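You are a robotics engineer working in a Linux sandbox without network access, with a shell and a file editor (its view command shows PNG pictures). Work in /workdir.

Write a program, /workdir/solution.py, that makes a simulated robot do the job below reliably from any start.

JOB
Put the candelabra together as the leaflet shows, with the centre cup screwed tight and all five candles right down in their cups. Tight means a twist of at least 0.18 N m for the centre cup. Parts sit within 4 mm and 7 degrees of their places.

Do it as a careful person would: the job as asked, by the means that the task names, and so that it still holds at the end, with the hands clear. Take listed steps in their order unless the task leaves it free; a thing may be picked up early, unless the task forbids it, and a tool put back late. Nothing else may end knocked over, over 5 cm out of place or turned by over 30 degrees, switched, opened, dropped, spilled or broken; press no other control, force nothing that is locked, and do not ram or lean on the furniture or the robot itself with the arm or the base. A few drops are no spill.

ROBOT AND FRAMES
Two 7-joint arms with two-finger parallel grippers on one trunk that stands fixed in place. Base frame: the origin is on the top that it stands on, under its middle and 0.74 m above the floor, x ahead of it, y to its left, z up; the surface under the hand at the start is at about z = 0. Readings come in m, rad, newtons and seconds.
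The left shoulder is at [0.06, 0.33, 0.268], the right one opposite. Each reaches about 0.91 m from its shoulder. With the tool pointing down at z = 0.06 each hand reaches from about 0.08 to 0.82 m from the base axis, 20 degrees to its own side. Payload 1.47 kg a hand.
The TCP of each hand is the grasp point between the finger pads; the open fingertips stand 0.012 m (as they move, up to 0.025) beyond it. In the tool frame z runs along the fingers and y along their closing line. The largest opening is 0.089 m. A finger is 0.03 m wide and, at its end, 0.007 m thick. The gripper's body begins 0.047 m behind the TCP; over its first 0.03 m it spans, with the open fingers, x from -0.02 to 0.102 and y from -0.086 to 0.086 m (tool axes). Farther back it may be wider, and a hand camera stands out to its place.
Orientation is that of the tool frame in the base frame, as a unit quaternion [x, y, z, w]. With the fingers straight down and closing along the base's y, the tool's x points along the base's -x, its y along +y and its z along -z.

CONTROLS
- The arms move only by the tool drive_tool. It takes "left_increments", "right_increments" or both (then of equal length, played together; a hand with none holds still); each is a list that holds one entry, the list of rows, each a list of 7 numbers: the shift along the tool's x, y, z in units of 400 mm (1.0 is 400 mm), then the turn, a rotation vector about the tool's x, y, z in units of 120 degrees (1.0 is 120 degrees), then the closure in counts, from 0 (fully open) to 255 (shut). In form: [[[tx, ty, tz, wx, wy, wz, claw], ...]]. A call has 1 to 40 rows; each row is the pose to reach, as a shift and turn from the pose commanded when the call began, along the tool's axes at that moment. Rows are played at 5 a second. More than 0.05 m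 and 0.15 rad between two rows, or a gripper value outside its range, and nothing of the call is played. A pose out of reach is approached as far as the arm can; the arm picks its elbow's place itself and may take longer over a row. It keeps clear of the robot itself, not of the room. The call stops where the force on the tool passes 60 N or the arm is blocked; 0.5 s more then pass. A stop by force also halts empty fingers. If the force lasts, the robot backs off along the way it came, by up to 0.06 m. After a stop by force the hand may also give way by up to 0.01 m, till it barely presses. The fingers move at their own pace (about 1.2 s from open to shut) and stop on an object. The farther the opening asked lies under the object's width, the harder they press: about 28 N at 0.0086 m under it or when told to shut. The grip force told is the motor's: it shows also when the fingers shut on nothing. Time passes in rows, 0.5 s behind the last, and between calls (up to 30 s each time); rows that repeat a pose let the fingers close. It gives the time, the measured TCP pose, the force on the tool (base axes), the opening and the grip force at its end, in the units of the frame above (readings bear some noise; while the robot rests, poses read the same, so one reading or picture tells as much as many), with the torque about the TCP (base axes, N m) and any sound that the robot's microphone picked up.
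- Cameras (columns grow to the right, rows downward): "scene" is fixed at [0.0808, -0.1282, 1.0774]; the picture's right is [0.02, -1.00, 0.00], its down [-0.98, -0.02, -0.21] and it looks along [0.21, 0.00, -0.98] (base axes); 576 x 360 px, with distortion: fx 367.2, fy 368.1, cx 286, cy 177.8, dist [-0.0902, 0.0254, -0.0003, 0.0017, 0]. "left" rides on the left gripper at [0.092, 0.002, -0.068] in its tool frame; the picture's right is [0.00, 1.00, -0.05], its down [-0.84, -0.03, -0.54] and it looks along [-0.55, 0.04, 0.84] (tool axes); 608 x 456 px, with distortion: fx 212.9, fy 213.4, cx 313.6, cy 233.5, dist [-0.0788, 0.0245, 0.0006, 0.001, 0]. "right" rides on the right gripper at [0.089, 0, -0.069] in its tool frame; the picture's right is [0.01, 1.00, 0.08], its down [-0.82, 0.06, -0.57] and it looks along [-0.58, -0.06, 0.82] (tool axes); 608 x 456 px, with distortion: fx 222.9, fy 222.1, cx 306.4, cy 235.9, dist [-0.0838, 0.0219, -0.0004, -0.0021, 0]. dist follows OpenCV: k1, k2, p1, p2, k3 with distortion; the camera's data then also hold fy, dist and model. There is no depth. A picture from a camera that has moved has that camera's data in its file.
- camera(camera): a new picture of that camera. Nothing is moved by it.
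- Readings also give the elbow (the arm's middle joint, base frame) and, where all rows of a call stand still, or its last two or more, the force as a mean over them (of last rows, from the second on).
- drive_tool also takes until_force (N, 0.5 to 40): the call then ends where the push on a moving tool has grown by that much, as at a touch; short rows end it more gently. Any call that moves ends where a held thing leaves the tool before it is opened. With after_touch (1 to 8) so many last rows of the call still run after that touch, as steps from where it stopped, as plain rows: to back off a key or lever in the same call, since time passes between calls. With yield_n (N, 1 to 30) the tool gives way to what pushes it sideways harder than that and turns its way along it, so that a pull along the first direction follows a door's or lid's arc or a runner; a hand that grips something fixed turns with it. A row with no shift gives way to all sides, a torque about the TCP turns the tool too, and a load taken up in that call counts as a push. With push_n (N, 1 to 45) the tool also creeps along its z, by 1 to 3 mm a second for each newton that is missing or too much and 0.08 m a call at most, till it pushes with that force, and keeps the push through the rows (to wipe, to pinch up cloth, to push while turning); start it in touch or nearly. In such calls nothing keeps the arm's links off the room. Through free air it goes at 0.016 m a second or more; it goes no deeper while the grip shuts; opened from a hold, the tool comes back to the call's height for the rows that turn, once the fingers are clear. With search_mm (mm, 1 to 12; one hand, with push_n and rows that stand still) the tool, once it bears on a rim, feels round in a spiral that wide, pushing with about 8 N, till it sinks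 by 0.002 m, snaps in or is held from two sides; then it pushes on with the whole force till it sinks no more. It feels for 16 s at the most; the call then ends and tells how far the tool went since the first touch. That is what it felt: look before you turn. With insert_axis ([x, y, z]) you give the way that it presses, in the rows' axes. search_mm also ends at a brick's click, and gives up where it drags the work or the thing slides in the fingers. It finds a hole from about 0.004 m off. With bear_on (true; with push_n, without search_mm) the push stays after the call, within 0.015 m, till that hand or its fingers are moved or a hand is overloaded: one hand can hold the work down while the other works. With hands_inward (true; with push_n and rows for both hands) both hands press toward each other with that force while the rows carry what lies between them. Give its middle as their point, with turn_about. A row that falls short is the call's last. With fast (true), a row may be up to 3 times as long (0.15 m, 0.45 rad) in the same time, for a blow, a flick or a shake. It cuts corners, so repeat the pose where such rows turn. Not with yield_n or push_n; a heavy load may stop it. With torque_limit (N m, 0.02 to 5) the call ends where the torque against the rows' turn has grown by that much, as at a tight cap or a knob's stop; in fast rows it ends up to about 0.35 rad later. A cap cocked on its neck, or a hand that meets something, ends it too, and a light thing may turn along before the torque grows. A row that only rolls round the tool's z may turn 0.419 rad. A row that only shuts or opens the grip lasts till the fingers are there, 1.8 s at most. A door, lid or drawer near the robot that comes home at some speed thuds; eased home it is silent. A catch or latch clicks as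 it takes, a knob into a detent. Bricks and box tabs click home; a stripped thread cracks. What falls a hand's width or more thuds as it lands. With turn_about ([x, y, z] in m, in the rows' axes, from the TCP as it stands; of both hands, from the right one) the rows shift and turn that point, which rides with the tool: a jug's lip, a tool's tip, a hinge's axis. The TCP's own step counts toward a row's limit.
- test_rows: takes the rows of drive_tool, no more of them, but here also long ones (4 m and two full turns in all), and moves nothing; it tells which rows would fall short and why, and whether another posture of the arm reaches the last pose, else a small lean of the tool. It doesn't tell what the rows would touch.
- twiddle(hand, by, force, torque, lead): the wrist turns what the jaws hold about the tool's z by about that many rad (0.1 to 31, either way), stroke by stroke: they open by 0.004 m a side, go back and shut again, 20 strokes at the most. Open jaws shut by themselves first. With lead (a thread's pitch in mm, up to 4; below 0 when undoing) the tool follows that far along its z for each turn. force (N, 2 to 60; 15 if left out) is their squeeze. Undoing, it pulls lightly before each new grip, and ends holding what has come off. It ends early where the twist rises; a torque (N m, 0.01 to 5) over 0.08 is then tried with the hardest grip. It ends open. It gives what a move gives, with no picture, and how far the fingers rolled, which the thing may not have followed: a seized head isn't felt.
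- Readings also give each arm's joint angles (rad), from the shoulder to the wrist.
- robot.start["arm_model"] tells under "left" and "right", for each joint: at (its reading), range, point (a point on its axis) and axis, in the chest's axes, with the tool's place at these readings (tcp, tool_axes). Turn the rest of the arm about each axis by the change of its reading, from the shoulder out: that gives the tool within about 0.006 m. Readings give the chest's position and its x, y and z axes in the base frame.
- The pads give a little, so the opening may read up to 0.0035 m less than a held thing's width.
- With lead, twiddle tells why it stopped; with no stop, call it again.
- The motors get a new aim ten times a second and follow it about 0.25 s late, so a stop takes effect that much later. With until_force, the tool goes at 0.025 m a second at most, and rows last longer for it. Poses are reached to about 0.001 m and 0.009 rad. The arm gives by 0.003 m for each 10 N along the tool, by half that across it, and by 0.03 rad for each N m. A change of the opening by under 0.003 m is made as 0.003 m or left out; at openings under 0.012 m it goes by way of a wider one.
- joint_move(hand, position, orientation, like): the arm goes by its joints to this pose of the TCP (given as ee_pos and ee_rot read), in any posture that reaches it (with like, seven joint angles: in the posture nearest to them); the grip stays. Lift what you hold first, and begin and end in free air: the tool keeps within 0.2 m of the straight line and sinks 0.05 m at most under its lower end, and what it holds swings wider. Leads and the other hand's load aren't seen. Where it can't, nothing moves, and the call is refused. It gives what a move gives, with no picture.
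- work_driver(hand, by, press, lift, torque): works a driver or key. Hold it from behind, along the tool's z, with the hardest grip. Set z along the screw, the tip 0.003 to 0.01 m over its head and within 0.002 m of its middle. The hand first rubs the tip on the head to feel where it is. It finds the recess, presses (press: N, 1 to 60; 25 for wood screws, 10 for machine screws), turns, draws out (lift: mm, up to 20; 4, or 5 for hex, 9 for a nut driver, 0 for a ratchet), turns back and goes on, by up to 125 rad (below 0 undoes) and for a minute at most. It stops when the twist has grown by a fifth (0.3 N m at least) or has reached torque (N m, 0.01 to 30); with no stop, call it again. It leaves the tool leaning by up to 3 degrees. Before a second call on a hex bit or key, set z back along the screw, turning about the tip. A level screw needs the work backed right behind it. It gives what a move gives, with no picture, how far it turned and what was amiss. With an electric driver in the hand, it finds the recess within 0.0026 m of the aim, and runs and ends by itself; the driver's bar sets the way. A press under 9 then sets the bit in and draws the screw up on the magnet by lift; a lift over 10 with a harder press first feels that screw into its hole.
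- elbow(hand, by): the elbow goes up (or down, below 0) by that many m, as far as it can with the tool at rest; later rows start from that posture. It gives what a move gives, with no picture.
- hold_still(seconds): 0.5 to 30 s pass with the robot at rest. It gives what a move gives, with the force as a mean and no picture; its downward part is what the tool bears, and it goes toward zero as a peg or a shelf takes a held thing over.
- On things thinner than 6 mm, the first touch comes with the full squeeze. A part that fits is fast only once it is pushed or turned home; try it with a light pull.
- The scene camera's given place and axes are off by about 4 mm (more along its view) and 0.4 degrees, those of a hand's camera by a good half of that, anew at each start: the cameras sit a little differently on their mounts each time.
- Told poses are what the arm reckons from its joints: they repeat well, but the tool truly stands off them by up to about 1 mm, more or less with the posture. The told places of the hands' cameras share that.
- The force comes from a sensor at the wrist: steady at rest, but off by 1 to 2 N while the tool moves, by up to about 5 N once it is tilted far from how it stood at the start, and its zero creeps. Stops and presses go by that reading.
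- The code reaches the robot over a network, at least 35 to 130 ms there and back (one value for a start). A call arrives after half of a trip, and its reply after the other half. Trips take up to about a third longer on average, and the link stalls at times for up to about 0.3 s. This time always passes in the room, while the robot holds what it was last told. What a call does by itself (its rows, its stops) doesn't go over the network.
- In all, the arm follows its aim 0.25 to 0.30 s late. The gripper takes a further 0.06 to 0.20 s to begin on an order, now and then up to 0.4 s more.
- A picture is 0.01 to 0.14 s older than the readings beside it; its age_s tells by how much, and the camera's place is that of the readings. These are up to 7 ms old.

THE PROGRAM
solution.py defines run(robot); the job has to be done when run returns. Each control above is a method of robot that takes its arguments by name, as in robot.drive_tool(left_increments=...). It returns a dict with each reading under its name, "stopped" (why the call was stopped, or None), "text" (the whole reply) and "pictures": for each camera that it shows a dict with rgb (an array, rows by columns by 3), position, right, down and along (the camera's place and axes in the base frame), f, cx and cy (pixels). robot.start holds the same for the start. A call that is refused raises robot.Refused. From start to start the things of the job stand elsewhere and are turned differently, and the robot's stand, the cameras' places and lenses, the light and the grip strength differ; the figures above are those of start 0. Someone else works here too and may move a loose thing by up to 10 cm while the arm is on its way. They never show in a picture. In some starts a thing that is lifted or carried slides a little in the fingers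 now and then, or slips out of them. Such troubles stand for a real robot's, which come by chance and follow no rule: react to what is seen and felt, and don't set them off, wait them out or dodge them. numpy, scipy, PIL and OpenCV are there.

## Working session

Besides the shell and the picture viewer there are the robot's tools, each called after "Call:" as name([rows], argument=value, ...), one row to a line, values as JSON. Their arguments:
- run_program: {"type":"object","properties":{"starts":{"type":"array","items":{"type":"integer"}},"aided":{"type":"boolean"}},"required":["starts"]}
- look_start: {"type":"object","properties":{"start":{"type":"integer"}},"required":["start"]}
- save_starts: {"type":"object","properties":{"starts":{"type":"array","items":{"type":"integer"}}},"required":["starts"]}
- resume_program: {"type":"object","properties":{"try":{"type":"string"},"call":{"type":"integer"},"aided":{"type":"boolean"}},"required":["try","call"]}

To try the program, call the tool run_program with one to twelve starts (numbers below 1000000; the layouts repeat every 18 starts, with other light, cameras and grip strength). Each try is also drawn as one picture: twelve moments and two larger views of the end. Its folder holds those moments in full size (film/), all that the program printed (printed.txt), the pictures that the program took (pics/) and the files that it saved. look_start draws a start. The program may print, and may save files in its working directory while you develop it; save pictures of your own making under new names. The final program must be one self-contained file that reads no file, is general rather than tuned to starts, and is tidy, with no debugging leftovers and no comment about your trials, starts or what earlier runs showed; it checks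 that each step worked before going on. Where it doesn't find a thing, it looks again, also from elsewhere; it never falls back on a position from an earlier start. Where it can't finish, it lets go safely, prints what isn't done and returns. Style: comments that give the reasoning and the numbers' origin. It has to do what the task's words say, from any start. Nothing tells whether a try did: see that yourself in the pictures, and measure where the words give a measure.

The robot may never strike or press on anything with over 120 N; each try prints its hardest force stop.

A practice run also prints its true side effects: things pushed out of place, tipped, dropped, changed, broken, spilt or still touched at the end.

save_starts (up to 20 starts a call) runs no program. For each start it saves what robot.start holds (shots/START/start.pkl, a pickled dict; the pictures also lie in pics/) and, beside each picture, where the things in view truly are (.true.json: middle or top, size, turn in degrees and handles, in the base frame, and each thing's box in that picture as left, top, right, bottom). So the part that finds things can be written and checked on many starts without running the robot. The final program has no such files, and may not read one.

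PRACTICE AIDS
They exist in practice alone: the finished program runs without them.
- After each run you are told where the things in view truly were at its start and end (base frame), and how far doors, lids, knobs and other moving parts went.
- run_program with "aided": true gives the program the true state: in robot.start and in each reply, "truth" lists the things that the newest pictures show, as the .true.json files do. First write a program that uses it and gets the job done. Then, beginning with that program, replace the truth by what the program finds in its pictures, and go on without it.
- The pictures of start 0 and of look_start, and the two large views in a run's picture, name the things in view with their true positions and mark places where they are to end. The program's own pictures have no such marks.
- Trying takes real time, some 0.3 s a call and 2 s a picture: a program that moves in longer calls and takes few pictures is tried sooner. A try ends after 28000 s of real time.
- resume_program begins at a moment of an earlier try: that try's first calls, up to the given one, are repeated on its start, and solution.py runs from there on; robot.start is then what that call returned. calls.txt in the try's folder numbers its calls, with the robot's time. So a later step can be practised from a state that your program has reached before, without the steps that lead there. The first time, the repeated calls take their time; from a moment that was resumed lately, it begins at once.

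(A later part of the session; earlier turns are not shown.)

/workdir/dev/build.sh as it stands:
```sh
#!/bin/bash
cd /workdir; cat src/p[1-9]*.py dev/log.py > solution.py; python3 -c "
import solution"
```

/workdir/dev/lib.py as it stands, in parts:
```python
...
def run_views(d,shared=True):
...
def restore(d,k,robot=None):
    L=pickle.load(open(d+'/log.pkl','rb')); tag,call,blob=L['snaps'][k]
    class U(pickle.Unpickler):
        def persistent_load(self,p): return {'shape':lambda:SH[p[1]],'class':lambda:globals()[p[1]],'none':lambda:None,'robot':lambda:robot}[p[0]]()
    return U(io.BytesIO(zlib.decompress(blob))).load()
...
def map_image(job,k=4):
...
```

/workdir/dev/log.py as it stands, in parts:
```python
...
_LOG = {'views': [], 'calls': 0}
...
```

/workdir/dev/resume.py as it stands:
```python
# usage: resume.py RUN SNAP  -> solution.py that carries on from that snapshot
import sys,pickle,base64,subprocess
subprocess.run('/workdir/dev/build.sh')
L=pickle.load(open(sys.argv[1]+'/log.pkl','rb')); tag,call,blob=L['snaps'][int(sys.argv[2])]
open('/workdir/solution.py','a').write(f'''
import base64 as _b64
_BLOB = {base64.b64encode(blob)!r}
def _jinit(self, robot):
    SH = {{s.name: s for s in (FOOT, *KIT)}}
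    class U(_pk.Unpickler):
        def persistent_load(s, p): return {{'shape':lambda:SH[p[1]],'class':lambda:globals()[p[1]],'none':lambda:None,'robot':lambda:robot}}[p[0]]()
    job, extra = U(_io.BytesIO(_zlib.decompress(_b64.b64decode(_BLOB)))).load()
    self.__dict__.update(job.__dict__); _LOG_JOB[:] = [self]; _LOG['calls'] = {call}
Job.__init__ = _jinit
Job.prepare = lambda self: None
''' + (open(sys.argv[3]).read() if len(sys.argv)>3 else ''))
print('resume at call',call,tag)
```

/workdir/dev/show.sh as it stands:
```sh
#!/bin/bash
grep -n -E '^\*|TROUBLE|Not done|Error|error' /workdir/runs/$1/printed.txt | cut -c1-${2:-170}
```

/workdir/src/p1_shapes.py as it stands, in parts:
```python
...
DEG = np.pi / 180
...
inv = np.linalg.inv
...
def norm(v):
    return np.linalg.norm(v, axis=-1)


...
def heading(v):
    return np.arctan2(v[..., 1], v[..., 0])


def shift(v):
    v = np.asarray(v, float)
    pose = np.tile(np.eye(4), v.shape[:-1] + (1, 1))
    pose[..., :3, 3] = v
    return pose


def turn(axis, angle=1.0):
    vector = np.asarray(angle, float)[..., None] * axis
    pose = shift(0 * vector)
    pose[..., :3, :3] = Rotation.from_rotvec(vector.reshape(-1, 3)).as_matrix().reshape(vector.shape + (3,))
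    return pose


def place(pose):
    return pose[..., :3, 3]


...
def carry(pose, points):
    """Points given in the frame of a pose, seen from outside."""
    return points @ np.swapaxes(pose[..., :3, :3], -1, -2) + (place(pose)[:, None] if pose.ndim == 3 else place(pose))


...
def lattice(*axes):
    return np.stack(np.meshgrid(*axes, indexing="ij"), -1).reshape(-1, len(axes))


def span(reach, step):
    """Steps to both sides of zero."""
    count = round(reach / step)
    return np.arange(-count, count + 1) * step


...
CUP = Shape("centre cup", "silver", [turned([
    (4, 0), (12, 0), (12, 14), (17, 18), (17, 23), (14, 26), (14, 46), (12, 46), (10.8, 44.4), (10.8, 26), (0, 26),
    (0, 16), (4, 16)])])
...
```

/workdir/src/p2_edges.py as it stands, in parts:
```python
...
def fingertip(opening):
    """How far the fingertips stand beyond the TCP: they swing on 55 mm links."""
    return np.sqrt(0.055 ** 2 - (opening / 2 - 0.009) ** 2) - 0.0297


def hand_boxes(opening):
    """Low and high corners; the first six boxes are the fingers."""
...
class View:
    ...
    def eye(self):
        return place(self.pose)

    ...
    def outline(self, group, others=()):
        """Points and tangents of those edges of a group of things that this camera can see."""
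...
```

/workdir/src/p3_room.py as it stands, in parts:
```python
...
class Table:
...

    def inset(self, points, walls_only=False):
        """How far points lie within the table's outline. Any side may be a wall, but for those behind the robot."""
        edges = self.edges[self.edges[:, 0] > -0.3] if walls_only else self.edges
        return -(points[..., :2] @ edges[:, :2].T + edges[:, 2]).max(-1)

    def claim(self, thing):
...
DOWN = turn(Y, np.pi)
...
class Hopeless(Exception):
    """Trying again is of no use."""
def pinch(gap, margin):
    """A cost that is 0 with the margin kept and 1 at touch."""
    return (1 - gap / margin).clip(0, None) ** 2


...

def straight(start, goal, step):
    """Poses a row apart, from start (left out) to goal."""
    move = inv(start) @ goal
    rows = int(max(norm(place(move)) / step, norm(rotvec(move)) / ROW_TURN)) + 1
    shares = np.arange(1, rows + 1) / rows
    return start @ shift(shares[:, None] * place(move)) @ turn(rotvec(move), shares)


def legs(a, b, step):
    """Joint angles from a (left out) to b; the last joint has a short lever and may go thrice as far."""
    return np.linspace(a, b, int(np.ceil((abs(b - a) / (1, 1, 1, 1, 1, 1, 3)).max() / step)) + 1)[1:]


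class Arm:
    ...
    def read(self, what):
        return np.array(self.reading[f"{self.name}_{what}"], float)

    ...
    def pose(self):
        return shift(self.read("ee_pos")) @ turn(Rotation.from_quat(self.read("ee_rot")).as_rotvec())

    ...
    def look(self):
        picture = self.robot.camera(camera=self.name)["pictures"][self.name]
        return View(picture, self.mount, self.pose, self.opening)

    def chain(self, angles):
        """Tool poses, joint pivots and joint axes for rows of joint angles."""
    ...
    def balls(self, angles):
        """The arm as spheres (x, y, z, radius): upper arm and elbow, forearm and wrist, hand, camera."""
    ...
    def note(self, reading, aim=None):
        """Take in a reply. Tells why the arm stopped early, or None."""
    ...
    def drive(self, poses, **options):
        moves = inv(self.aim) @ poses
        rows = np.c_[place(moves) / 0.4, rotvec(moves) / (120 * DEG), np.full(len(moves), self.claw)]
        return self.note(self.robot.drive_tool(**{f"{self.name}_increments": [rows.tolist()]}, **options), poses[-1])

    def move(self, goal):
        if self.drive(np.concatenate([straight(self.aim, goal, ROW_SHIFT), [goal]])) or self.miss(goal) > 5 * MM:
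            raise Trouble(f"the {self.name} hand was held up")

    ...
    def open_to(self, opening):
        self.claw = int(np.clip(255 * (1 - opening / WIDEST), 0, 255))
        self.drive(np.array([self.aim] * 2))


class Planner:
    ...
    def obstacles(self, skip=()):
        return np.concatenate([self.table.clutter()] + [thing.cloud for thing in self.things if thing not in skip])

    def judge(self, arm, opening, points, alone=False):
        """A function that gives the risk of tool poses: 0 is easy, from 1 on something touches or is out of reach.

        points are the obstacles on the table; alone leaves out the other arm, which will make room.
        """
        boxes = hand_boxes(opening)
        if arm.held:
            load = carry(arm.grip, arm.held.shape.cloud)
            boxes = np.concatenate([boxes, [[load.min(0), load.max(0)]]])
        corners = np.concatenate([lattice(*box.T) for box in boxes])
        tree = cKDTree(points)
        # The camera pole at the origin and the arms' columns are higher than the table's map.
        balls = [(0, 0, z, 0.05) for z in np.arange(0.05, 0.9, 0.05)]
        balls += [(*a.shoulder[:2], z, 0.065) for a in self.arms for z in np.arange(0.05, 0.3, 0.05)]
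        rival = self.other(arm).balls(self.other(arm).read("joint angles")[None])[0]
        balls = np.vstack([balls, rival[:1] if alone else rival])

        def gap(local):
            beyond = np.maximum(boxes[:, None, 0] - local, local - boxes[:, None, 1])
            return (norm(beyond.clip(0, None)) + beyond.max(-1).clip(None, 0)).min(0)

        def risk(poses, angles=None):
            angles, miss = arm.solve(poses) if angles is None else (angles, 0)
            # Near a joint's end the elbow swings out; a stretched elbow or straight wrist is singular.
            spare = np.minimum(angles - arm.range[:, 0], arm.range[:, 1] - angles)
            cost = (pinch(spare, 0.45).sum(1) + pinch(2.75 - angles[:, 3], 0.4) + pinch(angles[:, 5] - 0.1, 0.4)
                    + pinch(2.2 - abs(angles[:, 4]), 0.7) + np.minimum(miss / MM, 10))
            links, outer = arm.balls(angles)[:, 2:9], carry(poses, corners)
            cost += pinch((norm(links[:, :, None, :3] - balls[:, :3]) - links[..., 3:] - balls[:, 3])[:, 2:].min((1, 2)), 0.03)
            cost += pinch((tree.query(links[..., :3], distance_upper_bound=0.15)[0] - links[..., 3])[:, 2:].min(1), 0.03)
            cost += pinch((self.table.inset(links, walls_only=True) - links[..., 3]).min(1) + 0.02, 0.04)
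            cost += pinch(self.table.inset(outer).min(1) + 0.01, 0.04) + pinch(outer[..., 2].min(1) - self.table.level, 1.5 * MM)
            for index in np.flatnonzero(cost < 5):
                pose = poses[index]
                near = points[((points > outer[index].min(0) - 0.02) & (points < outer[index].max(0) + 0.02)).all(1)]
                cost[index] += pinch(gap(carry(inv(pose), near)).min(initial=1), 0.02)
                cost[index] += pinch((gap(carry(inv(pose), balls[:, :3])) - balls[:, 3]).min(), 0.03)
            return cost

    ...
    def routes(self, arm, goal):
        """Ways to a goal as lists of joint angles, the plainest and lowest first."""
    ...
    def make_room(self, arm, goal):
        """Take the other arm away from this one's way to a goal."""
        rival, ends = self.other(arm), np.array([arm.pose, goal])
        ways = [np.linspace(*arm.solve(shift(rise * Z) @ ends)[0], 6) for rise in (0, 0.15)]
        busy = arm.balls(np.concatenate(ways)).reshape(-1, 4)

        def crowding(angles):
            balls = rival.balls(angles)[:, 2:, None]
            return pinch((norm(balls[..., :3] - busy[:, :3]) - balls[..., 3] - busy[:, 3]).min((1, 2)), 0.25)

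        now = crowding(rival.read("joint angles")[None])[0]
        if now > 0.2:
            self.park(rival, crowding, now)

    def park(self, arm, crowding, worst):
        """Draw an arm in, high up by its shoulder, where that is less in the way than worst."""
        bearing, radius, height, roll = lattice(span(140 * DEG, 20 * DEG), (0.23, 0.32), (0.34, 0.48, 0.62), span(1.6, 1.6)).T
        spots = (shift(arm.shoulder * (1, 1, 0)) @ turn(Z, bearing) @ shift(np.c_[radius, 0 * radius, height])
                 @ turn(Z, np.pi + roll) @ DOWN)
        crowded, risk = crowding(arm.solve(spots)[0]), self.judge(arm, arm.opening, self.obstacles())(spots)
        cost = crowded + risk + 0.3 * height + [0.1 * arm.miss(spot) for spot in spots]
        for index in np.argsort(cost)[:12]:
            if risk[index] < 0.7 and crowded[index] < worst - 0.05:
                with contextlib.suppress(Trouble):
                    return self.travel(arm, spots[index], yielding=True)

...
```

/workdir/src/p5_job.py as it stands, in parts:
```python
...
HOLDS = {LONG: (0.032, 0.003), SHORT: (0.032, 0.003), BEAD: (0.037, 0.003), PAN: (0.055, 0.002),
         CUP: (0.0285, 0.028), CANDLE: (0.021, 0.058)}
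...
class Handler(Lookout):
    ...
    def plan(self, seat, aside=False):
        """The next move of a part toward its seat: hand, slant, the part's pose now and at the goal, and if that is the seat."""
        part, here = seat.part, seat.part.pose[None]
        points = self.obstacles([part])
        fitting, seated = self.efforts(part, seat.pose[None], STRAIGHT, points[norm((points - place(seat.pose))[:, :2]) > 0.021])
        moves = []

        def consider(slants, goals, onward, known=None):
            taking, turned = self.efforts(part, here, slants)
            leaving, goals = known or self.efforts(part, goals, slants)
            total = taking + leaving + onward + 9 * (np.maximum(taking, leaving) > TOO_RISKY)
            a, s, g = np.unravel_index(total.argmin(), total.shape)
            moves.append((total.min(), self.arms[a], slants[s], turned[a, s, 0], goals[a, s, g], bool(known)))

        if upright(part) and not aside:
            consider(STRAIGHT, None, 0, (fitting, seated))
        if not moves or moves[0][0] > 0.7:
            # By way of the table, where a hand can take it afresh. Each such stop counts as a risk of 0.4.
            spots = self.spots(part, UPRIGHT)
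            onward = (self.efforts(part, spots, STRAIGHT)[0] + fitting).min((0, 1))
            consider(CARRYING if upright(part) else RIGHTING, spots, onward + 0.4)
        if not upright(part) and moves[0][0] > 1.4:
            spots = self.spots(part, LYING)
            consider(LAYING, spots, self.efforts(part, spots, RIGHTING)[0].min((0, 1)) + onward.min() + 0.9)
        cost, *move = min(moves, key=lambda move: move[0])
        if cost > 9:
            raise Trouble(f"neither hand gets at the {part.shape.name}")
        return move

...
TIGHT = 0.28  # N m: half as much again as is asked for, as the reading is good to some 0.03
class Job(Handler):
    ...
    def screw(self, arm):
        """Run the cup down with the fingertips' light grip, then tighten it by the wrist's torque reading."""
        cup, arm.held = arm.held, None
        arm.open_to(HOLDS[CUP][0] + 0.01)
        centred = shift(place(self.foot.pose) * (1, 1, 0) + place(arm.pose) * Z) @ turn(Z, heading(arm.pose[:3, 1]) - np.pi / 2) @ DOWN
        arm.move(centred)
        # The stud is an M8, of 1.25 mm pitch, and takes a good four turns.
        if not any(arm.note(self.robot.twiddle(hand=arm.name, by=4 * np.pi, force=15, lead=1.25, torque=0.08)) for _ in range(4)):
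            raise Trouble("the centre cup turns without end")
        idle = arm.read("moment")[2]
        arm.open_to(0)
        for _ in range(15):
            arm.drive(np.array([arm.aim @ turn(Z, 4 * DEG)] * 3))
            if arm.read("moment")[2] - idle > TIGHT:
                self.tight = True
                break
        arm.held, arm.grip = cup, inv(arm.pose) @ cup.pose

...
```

View /tmp/h.png

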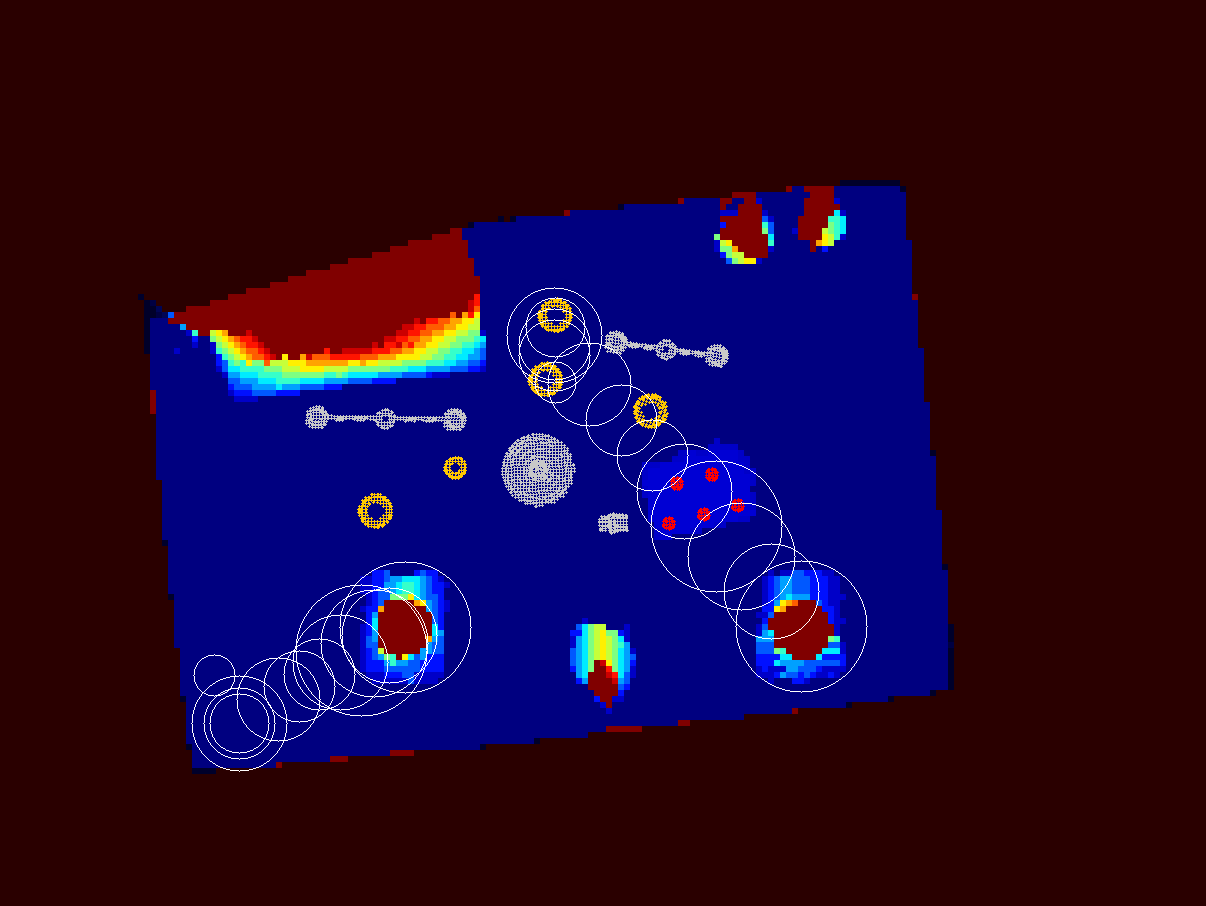

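```bash
cd /workdir && python3 - <<'E'
p='src/p3_room.py'; s=open(p).read()
s=s.replace("""        boxes = hand_boxes(opening)
        if arm.held:
            load = carry(arm.grip, arm.held.shape.cloud)
            boxes = np.concatenate([boxes, [[load.min(0), load.max(0)]]])
        corners = np.concatenate([lattice(*box.T) for box in boxes])
""","""        bodies = [(np.eye(4), hand_boxes(opening))]
        if arm.held:
            bodies.append((arm.grip, np.array([[arm.held.shape.low, arm.held.shape.high]])))
        corners = np.concatenate([carry(frame, lattice(*box.T)) for frame, boxes in bodies for box in boxes])
""")
s=s.replace("""        def gap(local):
            beyond = np.maximum(boxes[:, None, 0] - local, local - boxes[:, None, 1])
            return (norm(beyond.clip(0, None)) + beyond.max(-1).clip(None, 0)).min(0)
""","""        def gap(pose, spots):
            return np.min([box_gap(carry(inv(pose @ frame), spots), boxes) for frame, boxes in bodies], axis=0)
""")
s=s.replace("pinch(gap(carry(inv(pose), near)).min(initial=1), 0.02)","pinch(gap(pose, near).min(initial=1), 0.02)")
s=s.replace("pinch((gap(carry(inv(pose), balls[:, :3])) - balls[:, 3]).min(), 0.03)","pinch((gap(pose, balls[:, :3]) - balls[:, 3]).min(), 0.03)")
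s=s.replace("""def straight(start""","""def box_gap(points, boxes):
    \"\"\"Each point's distance from the nearest box; below zero inside.\"\"\"
    beyond = np.maximum(boxes[:, None, 0] - points, points - boxes[:, None, 1])
    return (norm(beyond.clip(0, None)) + beyond.max(-1).clip(None, 0)).min(0)


def straight(start""")
open(p,'w').write(s)
p='src/p5_job.py'; s=open(p).read()
s=s.replace("""        for _ in range(15):
            arm.drive(np.array([arm.aim @ turn(Z, 4 * DEG)] * 3))
            if arm.read("moment")[2] - idle > TIGHT:
                self.tight = True
                break
""","""        # By its own weight the foot holds on the cloth to some 0.2 N m only; pressed down, to three times that.
        for angle in [0] + [2 * DEG] * 12:
            arm.drive(np.array([arm.aim @ turn(Z, angle)] * 5), push_n=20, bear_on=True)
            if arm.read("moment")[2] - idle > TIGHT:
                self.tight = True
                break
        arm.drive(np.array([arm.aim] * 8), push_n=1)
        arm.aim = arm.pose
""")
s=s.replace("""        if not moves or moves[0][0] > 0.7:
            # By way of the table, where a hand can take it afresh. Each such stop counts as a risk of 0.4.""","""        if not moves or moves[0][0] > 1.1:
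            # By way of the table, where a hand can take it afresh. Each such stop counts as a risk of 0.6.""")
s=s.replace("spots, onward + 0.4)","spots, onward + 0.6)").replace("moves[0][0] > 1.4:","moves[0][0] > 1.8:").replace("onward.min() + 0.9)","onward.min() + 1.2)")
open(p,'w').write(s)
E
python3 dev/resume.py runs/017_start4 3
```

```text
resume at call 142 advance
```

Call:
resume_program(try="017_start4", call=142, aided=true)

```text
start 4: the program ran to its end; ended at 593 s after 107 calls; force stops 0; side effects: none; picture: runs/018_start4/film.png
truly, at the start (base frame, m): long branch middle [0.546, 0.1, 0.02], turned 59.0 degrees; spacer bead middle [0.562, -0.118, 0.01], turned 119.0 degrees; short branch middle [0.322, -0.117, 0.02], turned -133.0 degrees; drip pan middle [0.519, 0.22, 0.005], turned 72.0 degrees; drip pan middle [0.279, 0.221, 0.005], turned -86.0 degrees; drip pan middle [0.667, 0.272, 0.005], turned -52.0 degrees; drip pan middle [0.548, 0.396, 0.005], turned -3.0 degrees; red candle middle [0.227, 0.103, 0.053], turned 32.0 degrees; red candle middle [0.181, 0.065, 0.053], turned -21.0 degrees; red candle middle [0.135, 0.027, 0.053], turned 121.0 degrees; red candle middle [0.242, 0.038, 0.053], turned -19.0 degrees; red candle middle [0.196, 0.0, 0.053], turned 37.0 degrees; centre cup middle [0.29, 0.125, 0.022], turned -122.0 degrees; candelabra foot middle [0.437, 0.132, 0.08], turned -97.0 degrees; candle holder block middle [0.2, 0.042, 0.011], turned -141.0 degrees; wax taper tin middle [0.326, -0.322, 0.065], turned -156.0 degrees
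truly, at the end (base frame, m): long branch middle [0.437, 0.131, 0.115], turned 83.0 degrees; spacer bead middle [0.438, 0.13, 0.121], turned 91.0 degrees; short branch middle [0.438, 0.131, 0.153], turned -8.0 degrees; drip pan middle [0.423, 0.016, 0.118], turned -27.0 degrees; drip pan middle [0.419, -0.118, 0.005], turned -41.0 degrees; drip pan middle [0.667, 0.272, 0.005], turned -52.0 degrees; red candle middle [0.227, 0.103, 0.053], turned 32.0 degrees; red candle middle [0.181, 0.065, 0.053], turned -21.0 degrees; red candle middle [0.135, 0.027, 0.053], turned 121.0 degrees; red candle middle [0.242, 0.038, 0.053], turned -19.0 degrees; red candle middle [0.196, 0.0, 0.053], turned 37.0 degrees; centre cup middle [0.437, 0.131, 0.171], turned 85.0 degrees; wax taper tin middle [0.326, -0.322, 0.065], turned -156.0 degrees; silver polish tin middle [0.184, -0.47, 0.05], turned -101.0 degrees; candle holder block middle [0.2, 0.042, 0.011], turned -141.0 degrees
                                                                                                                                                                                                                                                                                                                                                                                                                                                                                                                                                                                                                                                                                                                                                                                                                                                                                                                                                                                                                                                                                                                                                                                                                                                                                                                                                                                                                                                                   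                                                                                                                                                                                                                                                                                                                                                                                                                                                                                                                                                                                                                                                                                                                                                                                                                                                                                                                                                                                                                                                                                                       
cpu 36 calls 249 views 9
```

```bash
cd /workdir; dev/show.sh 018_start4; grep screw runs/018_start4/printed.txt | cut -c1-200 | sed 's/ q \[[^]]*\]//'
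```

```text
1:* ==== advance centre cup after call 142 [snap 0]
2:* plan #3 centre cup right slant 0 from [ 0.29  0.13 -0.  ] to [0.44 0.13 0.15] final True (0.2s)
9:* track centre cup 0.75 err [-1.4 -0.2  0.8] tilt 0.0/0 (0.1s)
27:* sight_held centre cup agree 0.62 moved [-0.5  0.4 -0. ] [ 0.1  1.4 -0. ] err [1.  0.3 0.2] tilt 1.4/0 (0.1s)
28:* track foot 0.64 err [-0.1  0.6  0.3] yaw 0.5 tilt 0.0/0 (0.2s)
31:* lower centre cup True calls 1 off(tool) [-0.3 -0.  -4.7] (0.0s)
54:* track foot 0.59 err [-0.3  0.1  0.3] yaw 2.5 tilt 0.0/0 (0.1s)
55:* gauge centre cup rise 0.1 agree 0.74 err [-0.3  0.1  0.8] tilt 0.0/0 (0.3s)
56:* ==== advance drip pan after call 189 [snap 1]
57:* plan #4 drip pan left slant 0 from [ 0.52  0.22 -0.  ] to [0.42 0.02 0.11] final True (0.2s)
68:* track drip pan 0.84 err [-1.4 -0.5 -0.2] tilt 0.0/0 (0.0s)
78:* sight_held drip pan agree 0.68 moved [-1.1  0.1  0. ] [-0.1 -0.9 -0. ] err [-1.2  1.6  0.1] tilt 1.0/0 (0.1s)
79:* track foot 0.52 err [-0.5  0.7  0.3] yaw 2.5 tilt 0.0/0 (0.2s)
83:* lower drip pan True calls 2 off(tool) [-0.9 -0.4  0.9] (0.0s)
87:* track foot 0.52 err [-0.4  0.5  0.3] yaw 2.5 tilt 0.0/0 (0.1s)
88:* gauge drip pan rise -0.2 agree 0.70 err [-0.3  1.4 -0.4] tilt 0.0/0 (0.3s)
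89:* ==== advance drip pan after call 214 [snap 2]
90:* plan #5 drip pan right slant 0 from [ 0.28  0.22 -0.  ] to [ 0.42 -0.12 -0.  ] final False (8.2s)
101:* track drip pan 0.92 err [-0.1 -1.  -0.2] tilt 0.0/0 (0.1s)
111:* ==== advance drip pan after call 233 [snap 3]
112:* plan #5 drip pan left slant 0 from [ 0.42 -0.12 -0.  ] to [0.45 0.25 0.11] final True (0.2s)
116:  TROUBLE no free way for the left hand [snap 4]
117:* ==== advance drip pan after call 236 [snap 5]
118:* plan #5 drip pan left slant 0 from [ 0.42 -0.12 -0.  ] to [0.45 0.25 0.11] final True (0.2s)
121:  TROUBLE no free way for the left hand [snap 6]
122:* ==== advance drip pan after call 238 [snap 7]
123:* plan #5 drip pan left slant 0 from [ 0.42 -0.12 -0.  ] to [0.45 0.25 0.11] final True (0.2s)
126:  TROUBLE no free way for the left hand [snap 8]
127:* ==== advance drip pan after call 240 [snap 9]
128:* plan #5 drip pan left slant 0 from [ 0.42 -0.12 -0.  ] to [0.45 0.25 0.11] final True (0.2s)
130:  TROUBLE no free way for the left hand [snap 10]
131:* ==== advance drip pan after call 241 [snap 11]
132:* plan #5 drip pan left slant 0 from [ 0.42 -0.12 -0.  ] to [0.45 0.25 0.11] final True (0.2s)
134:  TROUBLE no free way for the left hand [snap 12]
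135:* ==== advance drip pan after call 242 [snap 13]
136:* plan #5 drip pan left slant 0 from [ 0.42 -0.12 -0.  ] to [0.45 0.25 0.11] final True (0.2s)
139:  TROUBLE no free way for the left hand [snap 14]
140:* ==== advance drip pan after call 244 [snap 15]
141:* plan #5 drip pan left slant 0 from [ 0.42 -0.12 -0.  ] to [0.45 0.25 0.11] final True (0.2s)
143:  TROUBLE no free way for the left hand [snap 16]
144:* ==== advance drip pan after call 245 [snap 17]
145:* plan #5 drip pan left slant 0 from [ 0.42 -0.12 -0.  ] to [0.45 0.25 0.11] final True (0.2s)
147:  TROUBLE no free way for the left hand [snap 18]
148:* ==== advance drip pan after call 246 [snap 19]
149:* plan #5 drip pan left slant 0 from [ 0.42 -0.12 -0.  ] to [0.45 0.25 0.11] final True (0.2s)
151:  TROUBLE no free way for the left hand [snap 20]
152:Not done: no free way for the left hand
    [168] open_to<screw<advance r [437.6 130.1 205.9] e [ 0.2  0.  -0.1] yaw 17.2 lean 1.4 F [ 0.2 -0.2  0. ] M [0.02 0.03 0.01] op 38.9 t 324.6  
    [169] move<screw<advance r [437.6 130.5 206.1] e [-0.3 -0.1  0.2] yaw 17.2 lean 0.2 F [ 0.2 -0.1 -0.1] M [0.02 0.02 0.  ] op 38.9 t 325.6  
    [170] <genexpr><screw<advance r [437.4 130.2 203.9] e [0. 0. 0.] yaw -162.9 lean 0.5 F [ 0.4 -0.3 -0.1] M [0.04 0.06 0.  ] op 43.9 t 368.9  {'fingers rolled'
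    [171] <genexpr><screw<advance r [437.  129.9 201.4] e [0. 0. 0.] yaw -161.6 lean 0.8 F [ 0.4 -0.2  0.1] M [0.03 0.05 0.  ] op 43.9 t 428.6 STOP the twist at 
    [172] open_to<screw<advance r [437.  129.9 201.4] e [0. 0. 0.] yaw -161.6 lean 0.8 F [ 0.4 -0.1  0.1] M [ 0.02  0.05 -0.02] op 28.4 t 430.2  
    [173] screw<advance<persist r [438.5 131.7 201.6] e [1.5 1.8 0.2] yaw -161.6 lean 0.8 F [-3.7 -5.4 20. ] M [-0.27  0.14 -0.01] op 28.4 t 431.8  
    [174] screw<advance<persist r [438.6 131.9 201.5] e [1.6 2.  0.1] yaw -163.0 lean 0.9 F [-3.1 -4.9 21. ] M [-0.23  0.04  0.14] op 28.4 t 433.4  
    [175] screw<advance<persist r [438.7 132.  201.4] e [1.7 2.1 0. ] yaw -164.8 lean 0.8 F [-2.3 -4.4 19.5] M [-0.18  0.02  0.15] op 28.4 t 435.0  
    [176] screw<advance<persist r [438.8 132.2 201.2] e [ 1.8  2.3 -0.2] yaw -166.9 lean 0.9 F [-2.4 -4.2 19.5] M [-0.21  0.03  0.17] op 28.4 t 436.5  
    [177] screw<advance<persist r [438.5 132.4 200.9] e [ 1.5  2.5 -0.5] yaw -168.9 lean 0.9 F [-2.4 -4.1 19.4] M [-0.17  0.1   0.15] op 28.4 t 438.1  
    [178] screw<advance<persist r [438.7 132.8 200.8] e [ 1.7  2.9 -0.6] yaw -170.9 lean 0.9 F [ 0.  -0.7 18.3] M [-0.15  0.06  0.2 ] op 28.4 t 439.7  
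    [179] screw<advance<persist r [438.7 132.8 200.7] e [ 1.7  2.9 -0.7] yaw -172.9 lean 1.0 F [-0.6 -1.4 19.6] M [-0.15  0.    0.26] op 28.4 t 441.3  
    [180] screw<advance<persist r [438.7 132.8 200. ] e [ 1.7  2.9 -1.4] yaw -174.8 lean 1.0 F [-0.5 -1.4 19.6] M [-0.17  0.02  0.23] op 28.8 t 442.9  
    [181] screw<advance<persist r [439.  133.1 199.2] e [0. 0. 0.] yaw -176.8 lean 1.0 F [-0.7 -2.  20.7] M [-0.17  0.04  0.18] op 28.8 t 444.6  
    [182] screw<advance<persist r [438.9 132.8 198.4] e [-0.1 -0.3 -0.8] yaw -178.9 lean 0.9 F [-0.6 -2.1 20.9] M [-0.21  0.06  0.22] op 28.8 t 446.2  
    [183] screw<advance<persist r [439.  132.8 198.2] e [ 0.  -0.3 -1. ] yaw 179.2 lean 0.8 F [-0.3 -1.2 19.4] M [-0.25  0.01  0.25] op 28.8 t 447.8  
    [184] screw<advance<persist r [439.1 132.8 198. ] e [ 0.1 -0.3 -1.2] yaw 177.3 lean 0.8 F [-0.4 -0.9 19.3] M [-0.22  0.03  0.24] op 28.8 t 449.4  
    [185] screw<advance<persist r [439.6 132.8 197.8] e [ 0.6 -0.3 -1.4] yaw 175.2 lean 0.9 F [-0.3 -0.6 19.5] M [-0.28  0.03  0.26] op 29.2 t 450.9  
    [186] screw<advance<persist r [438.1 130.9 197.8] e [-0.9 -2.2 -1.4] yaw 174.8 lean 0.9 F [2.3 2.5 0.3] M [ 0.03 -0.01  0.03] op 29.2 t 453.1  
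```

```bash
cd /workdir && sed -n '109,126p' runs/018_start4/printed.txt | cut -c1-220; cat > /tmp/a.py <<'E'
exec(open('dev/lib.py').read())
job,x=restore('runs/018_start4',10)
arm,goal=x['arm'],x['goal']
risk = job.judge(arm, arm.opening, job.obstacles([arm.held]))
print(job.judge(arm, arm.opening, job.obstacles([arm.held]),alone=True)(goal[None]))
for k,route in enumerate(job.routes(arm, goal)):
    angles = np.concatenate([route[:1]] + [legs(a, b, 0.06) for a, b in zip(route, route[1:])])
    risks = risk(arm.chain(angles)[0], angles)
    if k<6: print('   ',risks.round(1)[::2])
cv2.imwrite('/tmp/h.png',map_image(job,5))
V,M,L=run_views('runs/018_start4')
print([t for t in V[-1].truth if t['name']=='centre cup'])
E
python3 /tmp/a.py
```

```text
    [232] open_to<let_go<set_down r [ 420.6 -119.4   23.5] e [0.7 0.4 0. ] yaw -45.4 lean 0.3 F [ 0.5 -0.2 -0.1] M [0.03 0.07 0.01] op 75.6 q [ 0.5  0.2  0.   2.4 -0.   0.5 -1.8] t 548.3  
    [233] move<let_go<set_down r [ 420.5 -119.    93.3] e [ 0.4  0.7 -0.2] yaw -45.4 lean 0.3 F [ 0.4 -0.4 -0.2] M [0.07 0.04 0.01] op 75.6 q [ 0.5  0.   0.   2.4 -0.   0.7 -1.8] t 549.8  
* ==== advance drip pan after call 233 [snap 3]
* plan #5 drip pan left slant 0 from [ 0.42 -0.12 -0.  ] to [0.45 0.25 0.11] final True (0.2s)
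    [234] open_to<pick<advance l [-55.  130.9 340.2] e [-0.  -0.   0.2] yaw -31.6 lean 0.2 F [ 0.  -0.1  0.5] M [0.02 0.   0.01] op 74.9 q [ 2.1 -0.9  0.   2.4  0.   1.6 -1.6] t 551.0  
    [235] travel<park<make_room r [ 420.5 -118.8  290.4] e [0.  0.2 0.4] yaw -45.4 lean 0.3 F [ 0.7 -0.3 -0.1] M [0.05 0.08 0.01] op 75.6 q [ 0.5 -0.2  0.   2.1  0.   1.3 -1.8] t 552.9  
    [236] travel<park<make_room r [ 276.1 -408.3  340.4] e [-0.   0.3  0.4] yaw -108.2 lean 0.3 F [ 0.6 -0.5  0.1] M [0.09 0.07 0.01] op 75.6 q [-0.3 -0.9 -0.   2.4 -0.   1.6 -1.6] t 554.6  
  TROUBLE no free way for the left hand [snap 4]
* ==== advance drip pan after call 236 [snap 5]
* plan #5 drip pan left slant 0 from [ 0.42 -0.12 -0.  ] to [0.45 0.25 0.11] final True (0.2s)
    [237] open_to<pick<advance l [-55.  130.8 340.2] e [-0.  -0.1  0.2] yaw -31.6 lean 0.3 F [-0.1  0.   0.5] M [ 0.   -0.02  0.01] op 74.9 q [ 2.1 -0.9  0.   2.4  0.   1.6 -1.6] t 557.4  
    [238] travel<park<make_room r [ 290.3 -328.9  479.8] e [ 0.3  1.  -0.2] yaw -179.8 lean 0.3 F [ 0.6 -0.3 -0.2] M [0.05 0.09 0.  ] op 75.6 q [ 0.  -0.7  0.   1.9  0.   1.9 -0. ] t 560.2  
  TROUBLE no free way for the left hand [snap 6]
* ==== advance drip pan after call 238 [snap 7]
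* plan #5 drip pan left slant 0 from [ 0.42 -0.12 -0.  ] to [0.45 0.25 0.11] final True (0.2s)
    [239] open_to<pick<advance l [-55.  130.9 340.2] e [-0.  -0.   0.2] yaw -31.6 lean 0.3 F [ 0.  -0.2  0.4] M [ 0.03 -0.02  0.01] op 74.9 q [ 2.1 -0.9  0.   2.4  0.   1.6 -1.6] t 563.2  
    [240] travel<park<make_room r [ 276.  -408.3  339.8] e [-0.1  0.3 -0.2] yaw -108.3 lean 0.2 F [ 0.5 -0.5  0. ] M [0.07 0.07 0.02] op 75.6 q [-0.3 -0.9 -0.   2.4  0.   1.6 -1.6] t 566.0  
  TROUBLE no free way for the left hand [snap 8]
[0.]
    [ 0.   3.1  7.3 17.3 11.1  8.5  2.3  0.1  0.   0.   0.   0. ]
    [ 0.   3.5  8.2 15.2  8.6  5.7  0.8  0.   0.   0.   0.   0.   0. ]
    [ 0.   3.4  8.1 18.2  8.8  5.6  0.8  0.   0.   0.   0.   0.   0.   0. ]
    [ 0.   3.6  8.7 18.   7.8  5.6  0.3  0.   0.   0.   0.   0.   0.   0.   0. ]
    [ 0.   0.7  7.7 11.1 15.   7.9  4.   0.   0.   0.   0.   0.   0.   0.   0.   0.   0.   0. ]
    [ 0.   0.   0.   0.5  6.6 10.9 17.8  8.2  5.4  1.   0.   0.   0.   0.   0.   0.   0.   0.   0.   0.   0.   0.   0.   0. ]
[{'name': 'centre cup', 'centre': [0.437, 0.131, 0.171], 'size': [0.034, 0.034, 0.046], 'yaw': 85.0, 'tilt': 0, 'foot_top_z': [0.148, 0.194]}]
```

View /tmp/h.png

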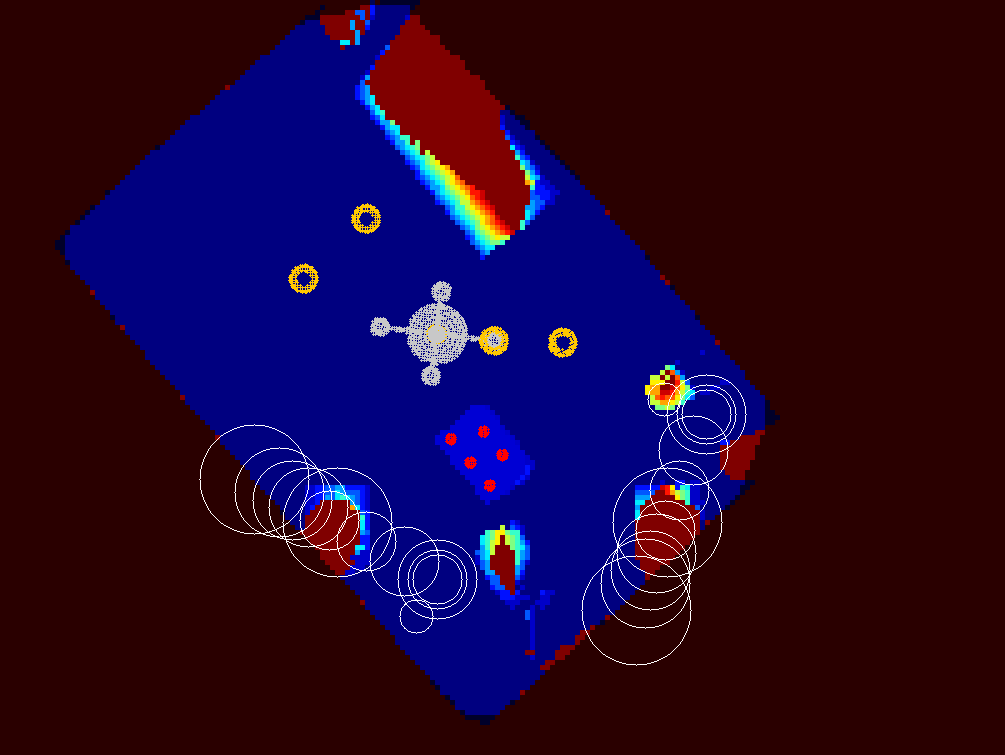

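```bash
cd /workdir && python3 - <<'E'
p='src/p3_room.py'; s=open(p).read()
s=s.replace("""    def inset(self, points, walls_only=False):
        \"\"\"How far points lie within the table's outline. Any side may be a wall, but for those behind the robot.\"\"\"
        edges = self.edges[self.edges[:, 0] > -0.3] if walls_only else self.edges
        return -(points[..., :2] @ edges[:, :2].T + edges[:, 2]).max(-1)
""","""    def inset(self, points):
        \"\"\"How far points lie within the table's outline. Any side may be a wall, but for those behind the robot.\"\"\"
        beyond = points[..., :2] @ self.edges[:, :2].T + self.edges[:, 2]
        return -np.where((self.edges[:, 0] < -0.3) & (points[..., 2:3] > self.TALLEST), -1, beyond).max(-1)
""")
s=s.replace("self.table.inset(links, walls_only=True)","self.table.inset(links)")
s=s.replace("""        bearing, radius, height, roll = lattice(span(140 * DEG, 20 * DEG), (0.23, 0.32), (0.34, 0.48, 0.62), span(1.6, 1.6)).T
""","""        outward = np.sign(arm.shoulder[1]) * np.arange(-40, 121, 20) * DEG  # never behind the camera pole
        bearing, radius, height, roll = lattice(outward, (0.23, 0.32), (0.34, 0.48, 0.62), span(1.6, 1.6)).T
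""")
s=s.replace("if now > 0.2:","if now > 0.3:").replace("crowded[index] < worst - 0.05:","crowded[index] < 0.8 * worst:")
open(p,'w').write(s)
E
cat > /tmp/x.py <<'E'
def _screw(self, arm):
    cup, arm.held = arm.held, None
    arm.open_to(HOLDS[CUP][0] + 0.01)
    def centred(z): return shift(carry(self.foot.pose, z * Z)) @ turn(Z, heading(arm.pose[:3, 1]) - np.pi / 2) @ DOWN
    arm.move(centred(place(arm.pose)[2] - self.table.level))
    for _ in range(4):
        if arm.note(self.robot.twiddle(hand=arm.name, by=4 * np.pi, force=15, lead=1.25, torque=0.08)): break
    def show():
        m = []
        for _ in range(3):
            r = self.robot.hold_still(seconds=0.5); _LOG['calls'] += 1; m.append(r[arm.name + '_moment'][2])
        tr = {t['name']: t['yaw'] for t in arm.look().truth}
        print('* moments', m, 'F', r[arm.name + '_ft_force'], 'z %.1f' % (place(arm.pose)[2] * 1000), 'op', arm.opening, 'hand %.1f' % (heading(arm.pose[:3, 1]) / DEG), [tr.get(k) for k in ('centre cup', 'candelabra foot', 'short branch', 'long branch')])
    arm.open_to(0.046)
    arm.move(centred(0.149 + 0.0155 + fingertip(0.034)))
    show()
    arm.open_to(0)
    for angle in [0] + [2 * DEG] * 12:
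        arm.drive(np.array([arm.aim @ turn(Z, angle)] * 5), push_n=10, bear_on=True)
        show()
    arm.drive(np.array([arm.aim] * 8), push_n=1)
    show()
    raise Hopeless('x')
Job.screw = _screw
Job.park = (lambda f: lambda s, a, c, w: None if w == 1 else f(s, a, c, w))(Job.park)
E
python3 dev/resume.py runs/017_start4 3 /tmp/x.py
```

```text
resume at call 142 advance
```

Call:
resume_program(try="017_start4", call=142, aided=true)

```text
start 4: the program ran to its end; ended at 495 s after 101 calls; force stops 0; side effects: cand cup is still touched; picture: runs/019_start4/film.png
truly, at the start (base frame, m): long branch middle [0.546, 0.1, 0.02], turned 59.0 degrees; spacer bead middle [0.562, -0.118, 0.01], turned 119.0 degrees; short branch middle [0.322, -0.117, 0.02], turned -133.0 degrees; drip pan middle [0.519, 0.22, 0.005], turned 72.0 degrees; drip pan middle [0.279, 0.221, 0.005], turned -86.0 degrees; drip pan middle [0.667, 0.272, 0.005], turned -52.0 degrees; drip pan middle [0.548, 0.396, 0.005], turned -3.0 degrees; red candle middle [0.227, 0.103, 0.053], turned 32.0 degrees; red candle middle [0.181, 0.065, 0.053], turned -21.0 degrees; red candle middle [0.135, 0.027, 0.053], turned 121.0 degrees; red candle middle [0.242, 0.038, 0.053], turned -19.0 degrees; red candle middle [0.196, 0.0, 0.053], turned 37.0 degrees; centre cup middle [0.29, 0.125, 0.022], turned -122.0 degrees; candelabra foot middle [0.437, 0.132, 0.08], turned -97.0 degrees; candle holder block middle [0.2, 0.042, 0.011], turned -141.0 degrees; wax taper tin middle [0.326, -0.322, 0.065], turned -156.0 degrees
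truly, at the end (base frame, m): long branch middle [0.439, 0.131, 0.115], turned 74.0 degrees; spacer bead middle [0.439, 0.13, 0.121], turned 82.0 degrees; short branch middle [0.439, 0.131, 0.153], turned -17.0 degrees; drip pan middle [0.519, 0.22, 0.005], turned 72.0 degrees; drip pan middle [0.279, 0.221, 0.005], turned -86.0 degrees; drip pan middle [0.667, 0.272, 0.005], turned -52.0 degrees; drip pan middle [0.548, 0.396, 0.005], turned -3.0 degrees; red candle middle [0.227, 0.103, 0.053], turned 32.0 degrees; red candle middle [0.181, 0.065, 0.053], turned -21.0 degrees; red candle middle [0.135, 0.027, 0.053], turned 121.0 degrees; red candle middle [0.242, 0.038, 0.053], turned -19.0 degrees; red candle middle [0.196, 0.0, 0.053], turned 37.0 degrees; centre cup middle [0.439, 0.131, 0.171], turned 74.0 degrees; candelabra foot middle [0.439, 0.131, 0.08], turned -106.0 degrees; candle holder block middle [0.2, 0.042, 0.011], turned -141.0 degrees; leaflet middle [0.809, 0.094, 0.132], turned -142.0 degrees
                                                                                                                                                                                                                                                                                                                                                                                                                                                                                                                                                                                                                                                                                                                                                                                                                                                                                                                                                                                                                                                                                                                                                                                                                                                                                                                                                                                                                  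                                                                                                                                                                                                                                                                                                                                                                                                                                                                                                                                                                                                                                                                                                                                                                                                                                                                                                                                                                                                                                                                                                                                                        
cpu 2 calls 243 views 18
```

```bash
cd /workdir; dev/show.sh 019_start4; grep -E 'advance<persist' runs/019_start4/printed.txt | cut -c1-170 | sed 's/ q \[[^]]*\]//' | tail -20
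```

```text
1:* ==== advance centre cup after call 142 [snap 0]
2:* plan #3 centre cup right slant 0 from [ 0.29  0.13 -0.  ] to [0.44 0.13 0.15] final True (0.2s)
10:* track centre cup 0.76 err [-1.1 -0.1  0.8] tilt 0.0/0 (0.1s)
21:* sight_held centre cup agree 0.69 moved [ 1.   0.5 -1.7] [-0.4  2.4 -0. ] err [-0.5  0.7  1.6] tilt 2.6/0 (0.1s)
22:* track foot 0.62 err [0.3 0.5 0.3] yaw 0.5 tilt 0.0/0 (0.2s)
26:* lower centre cup True calls 2 off(tool) [ 1.2  0.8 -6. ] (0.0s)
34:* moments [0.02, 0.01, 0.02] F [0.5, -0.2, 0.0] z 188.9 op 0.0472 hand -71.6 [96.0, -97.0, -7.0, 84.0]
38:* moments [0.03, 0.02, 0.02] F [-3.2, -3.8, 10.7] z 189.0 op 0.0337 hand -71.5 [96.0, -97.0, -7.0, 84.0]
41:* moments [0.12, -0.05, -0.01] F [-2.6, -1.8, 9.9] z 188.9 op 0.0337 hand -73.4 [95.0, -97.0, -7.0, 83.0]
44:* moments [0.16, 0.16, 0.15] F [-2.6, -2.0, 9.8] z 188.9 op 0.0337 hand -75.1 [93.0, -97.0, -7.0, 83.0]
47:* moments [0.14, 0.13, 0.15] F [-2.7, -2.0, 10.8] z 188.8 op 0.0337 hand -77.0 [91.0, -97.0, -7.0, 83.0]
50:* moments [0.23, 0.19, 0.17] F [-1.2, -1.1, 10.5] z 188.8 op 0.0337 hand -79.0 [89.0, -98.0, -8.0, 83.0]
53:* moments [0.24, 0.23, 0.19] F [-1.1, -1.1, 10.3] z 188.7 op 0.0337 hand -80.9 [87.0, -98.0, -8.0, 83.0]
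56:* moments [0.25, 0.21, 0.19] F [-0.7, -1.2, 10.5] z 188.7 op 0.0337 hand -83.0 [85.0, -98.0, -8.0, 82.0]
59:* moments [0.25, 0.22, 0.2] F [-0.5, -1.3, 10.4] z 188.7 op 0.0337 hand -85.2 [83.0, -99.0, -9.0, 82.0]
62:* moments [0.23, 0.21, 0.18] F [-0.5, -1.3, 10.6] z 188.6 op 0.0337 hand -86.9 [82.0, -100.0, -10.0, 80.0]
65:* moments [0.28, 0.24, 0.23] F [1.2, 0.0, 9.8] z 188.5 op 0.0337 hand -89.2 [80.0, -102.0, -12.0, 79.0]
68:* moments [0.27, 0.25, 0.21] F [0.8, 0.1, 9.8] z 188.5 op 0.0337 hand -91.1 [78.0, -103.0, -13.0, 77.0]
71:* moments [0.24, 0.2, 0.2] F [0.4, 0.1, 9.8] z 188.4 op 0.0337 hand -93.0 [76.0, -104.0, -15.0, 76.0]
74:* moments [0.25, 0.24, 0.21] F [0.7, 0.0, 9.7] z 188.3 op 0.0337 hand -94.9 [74.0, -106.0, -16.0, 74.0]
77:* moments [0.02, 0.05, 0.05] F [2.7, 1.5, 1.5] z 188.3 op 0.0337 hand -95.3 [74.0, -106.0, -17.0, 74.0]
78:Not done: x
    [164] move<advance<persist r [437.4 131.  206.7] e [-0.9  0.5  0.1] yaw 17.0 lean 0.2 F [ 0.3 -0.2  0. ] M [0.03 0.03 0.  ] op 38.9 q [ 0.8  0.4  0.1  1.5 -0.   1.2 -
    [165] advance<persist<work r [436.6 130.3 204.4] e [0. 0. 0.] yaw -163.1 lean 0.6 F [ 0.5 -0.1 -0.2] M [0.01 0.07 0.01] op 43.9
    [166] advance<persist<work r [436.6 130.6 202.4] e [0. 0. 0.] yaw -161.6 lean 1.2 F [0.4 0.  0. ] M [0.   0.04 0.  ] op 43.9 t 
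    [167] open_to<advance<persist r [436.6 130.6 202.4] e [0. 0. 0.] yaw -161.6 lean 1.2 F [ 0.3 -0.1  0. ] M [0.01 0.03 0.01] op 47.2 q [ 0.7  0.5  0.2  1.5 -0.1  1.2  0
    [168] move<advance<persist r [438.5 130.3 188.9] e [ 0.2 -0.2  0.3] yaw -161.6 lean 0.2 F [ 0.5 -0.2  0.1] M [0.02 0.06 0.01] op 47.2 q [ 0.7  0.5  0.2  1.5 -0.1  1.2
    [173] open_to<advance<persist r [438.3 130.6 189. ] e [0.  0.1 0.4] yaw -161.5 lean 0.2 F [0.3 0.9 0.4] M [0.06 0.08 0.06] op 33.7 q [ 0.7  0.5  0.2  1.5 -0.1  1.2  0
    [174] advance<persist<work r [438.4 130.6 189. ] e [0.1 0.1 0.4] yaw -161.5 lean 0.2 F [-3.3 -4.1 10.9] M [-0.13  0.19  0.05] op 33.7 q [ 0.7  0.5  0.2  1.5 -0.1  1.2
    [179] advance<persist<work r [438.6 130.8 188.9] e [0.3 0.3 0.3] yaw -163.4 lean 0.1 F [-2.5 -2.  10.1] M [-0.12  0.16  0.14] op 33.7 q [ 0.7  0.5  0.2  1.5 -0.1  1.1
    [184] advance<persist<work r [438.6 130.8 188.9] e [0.3 0.3 0.3] yaw -165.1 lean 0.4 F [-2.3 -2.1  9.7] M [-0.09  0.16  0.19] op 33.7 q [ 0.7  0.5  0.2  1.5 -0.1  1.1
    [189] advance<persist<work r [439.  131.1 188.8] e [0.7 0.6 0.2] yaw -167.0 lean 0.4 F [-3.  -2.3 11. ] M [-0.15  0.01  0.17] op 33.7 q [ 0.7  0.5  0.2  1.5 -0.1  1.1
    [194] advance<persist<work r [439.  131.1 188.8] e [0.7 0.6 0.2] yaw -169.0 lean 0.4 F [-1.2 -1.3 10.5] M [-0.17  0.02  0.23] op 33.7 q [ 0.7  0.5  0.2  1.5 -0.1  1.1
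    [199] advance<persist<work r [439.  131.1 188.7] e [0.7 0.6 0.1] yaw -170.9 lean 0.5 F [-0.7 -0.6  8.9] M [-0.15  0.03  0.27] op 33.7 q [ 0.8  0.5  0.2  1.5 -0.1  1.1
    [204] advance<persist<work r [439.2 131.4 188.7] e [0.9 0.9 0.1] yaw -173.0 lean 0.3 F [-1.1 -1.4 10.6] M [-0.19  0.03  0.26] op 33.7 q [ 0.8  0.5  0.2  1.5 -0.1  1.1
    [209] advance<persist<work r [439.4 131.7 188.7] e [1.1 1.2 0.1] yaw -175.2 lean 0.4 F [-0.5 -1.5 10.4] M [-0.18  0.05  0.29] op 33.7 q [ 0.8  0.5  0.2  1.5 -0.1  1.1
    [214] advance<persist<work r [439.7 131.8 188.6] e [1.4 1.3 0. ] yaw -176.9 lean 0.2 F [-0.3 -1.5 10.6] M [-0.12  0.1   0.24] op 33.7 q [ 0.8  0.5  0.2  1.5 -0.1  1.1
    [219] advance<persist<work r [440.1 132.1 188.5] e [ 1.8  1.6 -0.1] yaw -179.2 lean 0.3 F [ 1.4 -0.1  9.7] M [-0.18  0.03  0.3 ] op 33.7 q [ 0.8  0.5  0.1  1.5 -0.1  
    [224] advance<persist<work r [440.1 132.  188.5] e [ 1.8  1.5 -0.1] yaw 178.9 lean 0.3 F [ 0.9 -0.1  9.8] M [-0.17  0.05  0.27] op 33.7 q [ 0.8  0.5  0.1  1.5 -0.1  1
    [229] advance<persist<work r [440.2 131.9 188.4] e [ 1.9  1.4 -0.2] yaw 177.0 lean 0.3 F [ 0.3 -0.6 11.2] M [-0.13  0.09  0.26] op 33.7 q [ 0.8  0.5  0.1  1.5 -0.1  1
    [234] advance<persist<work r [440.3 131.8 188.3] e [ 2.   1.3 -0.3] yaw 175.1 lean 0.5 F [ 0.7 -0.2  9.7] M [-0.15  0.06  0.28] op 33.7 q [ 0.8  0.5  0.1  1.5 -0.1  1
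    [239] advance<persist<work r [439.6 130.9 188.3] e [ 1.3  0.4 -0.3] yaw 174.7 lean 0.2 F [2.4 1.4 1.5] M [-0.01 -0.09  0.06] op 33.7 q [ 0.8  0.5  0.1  1.5 -0.1  1.1 
```

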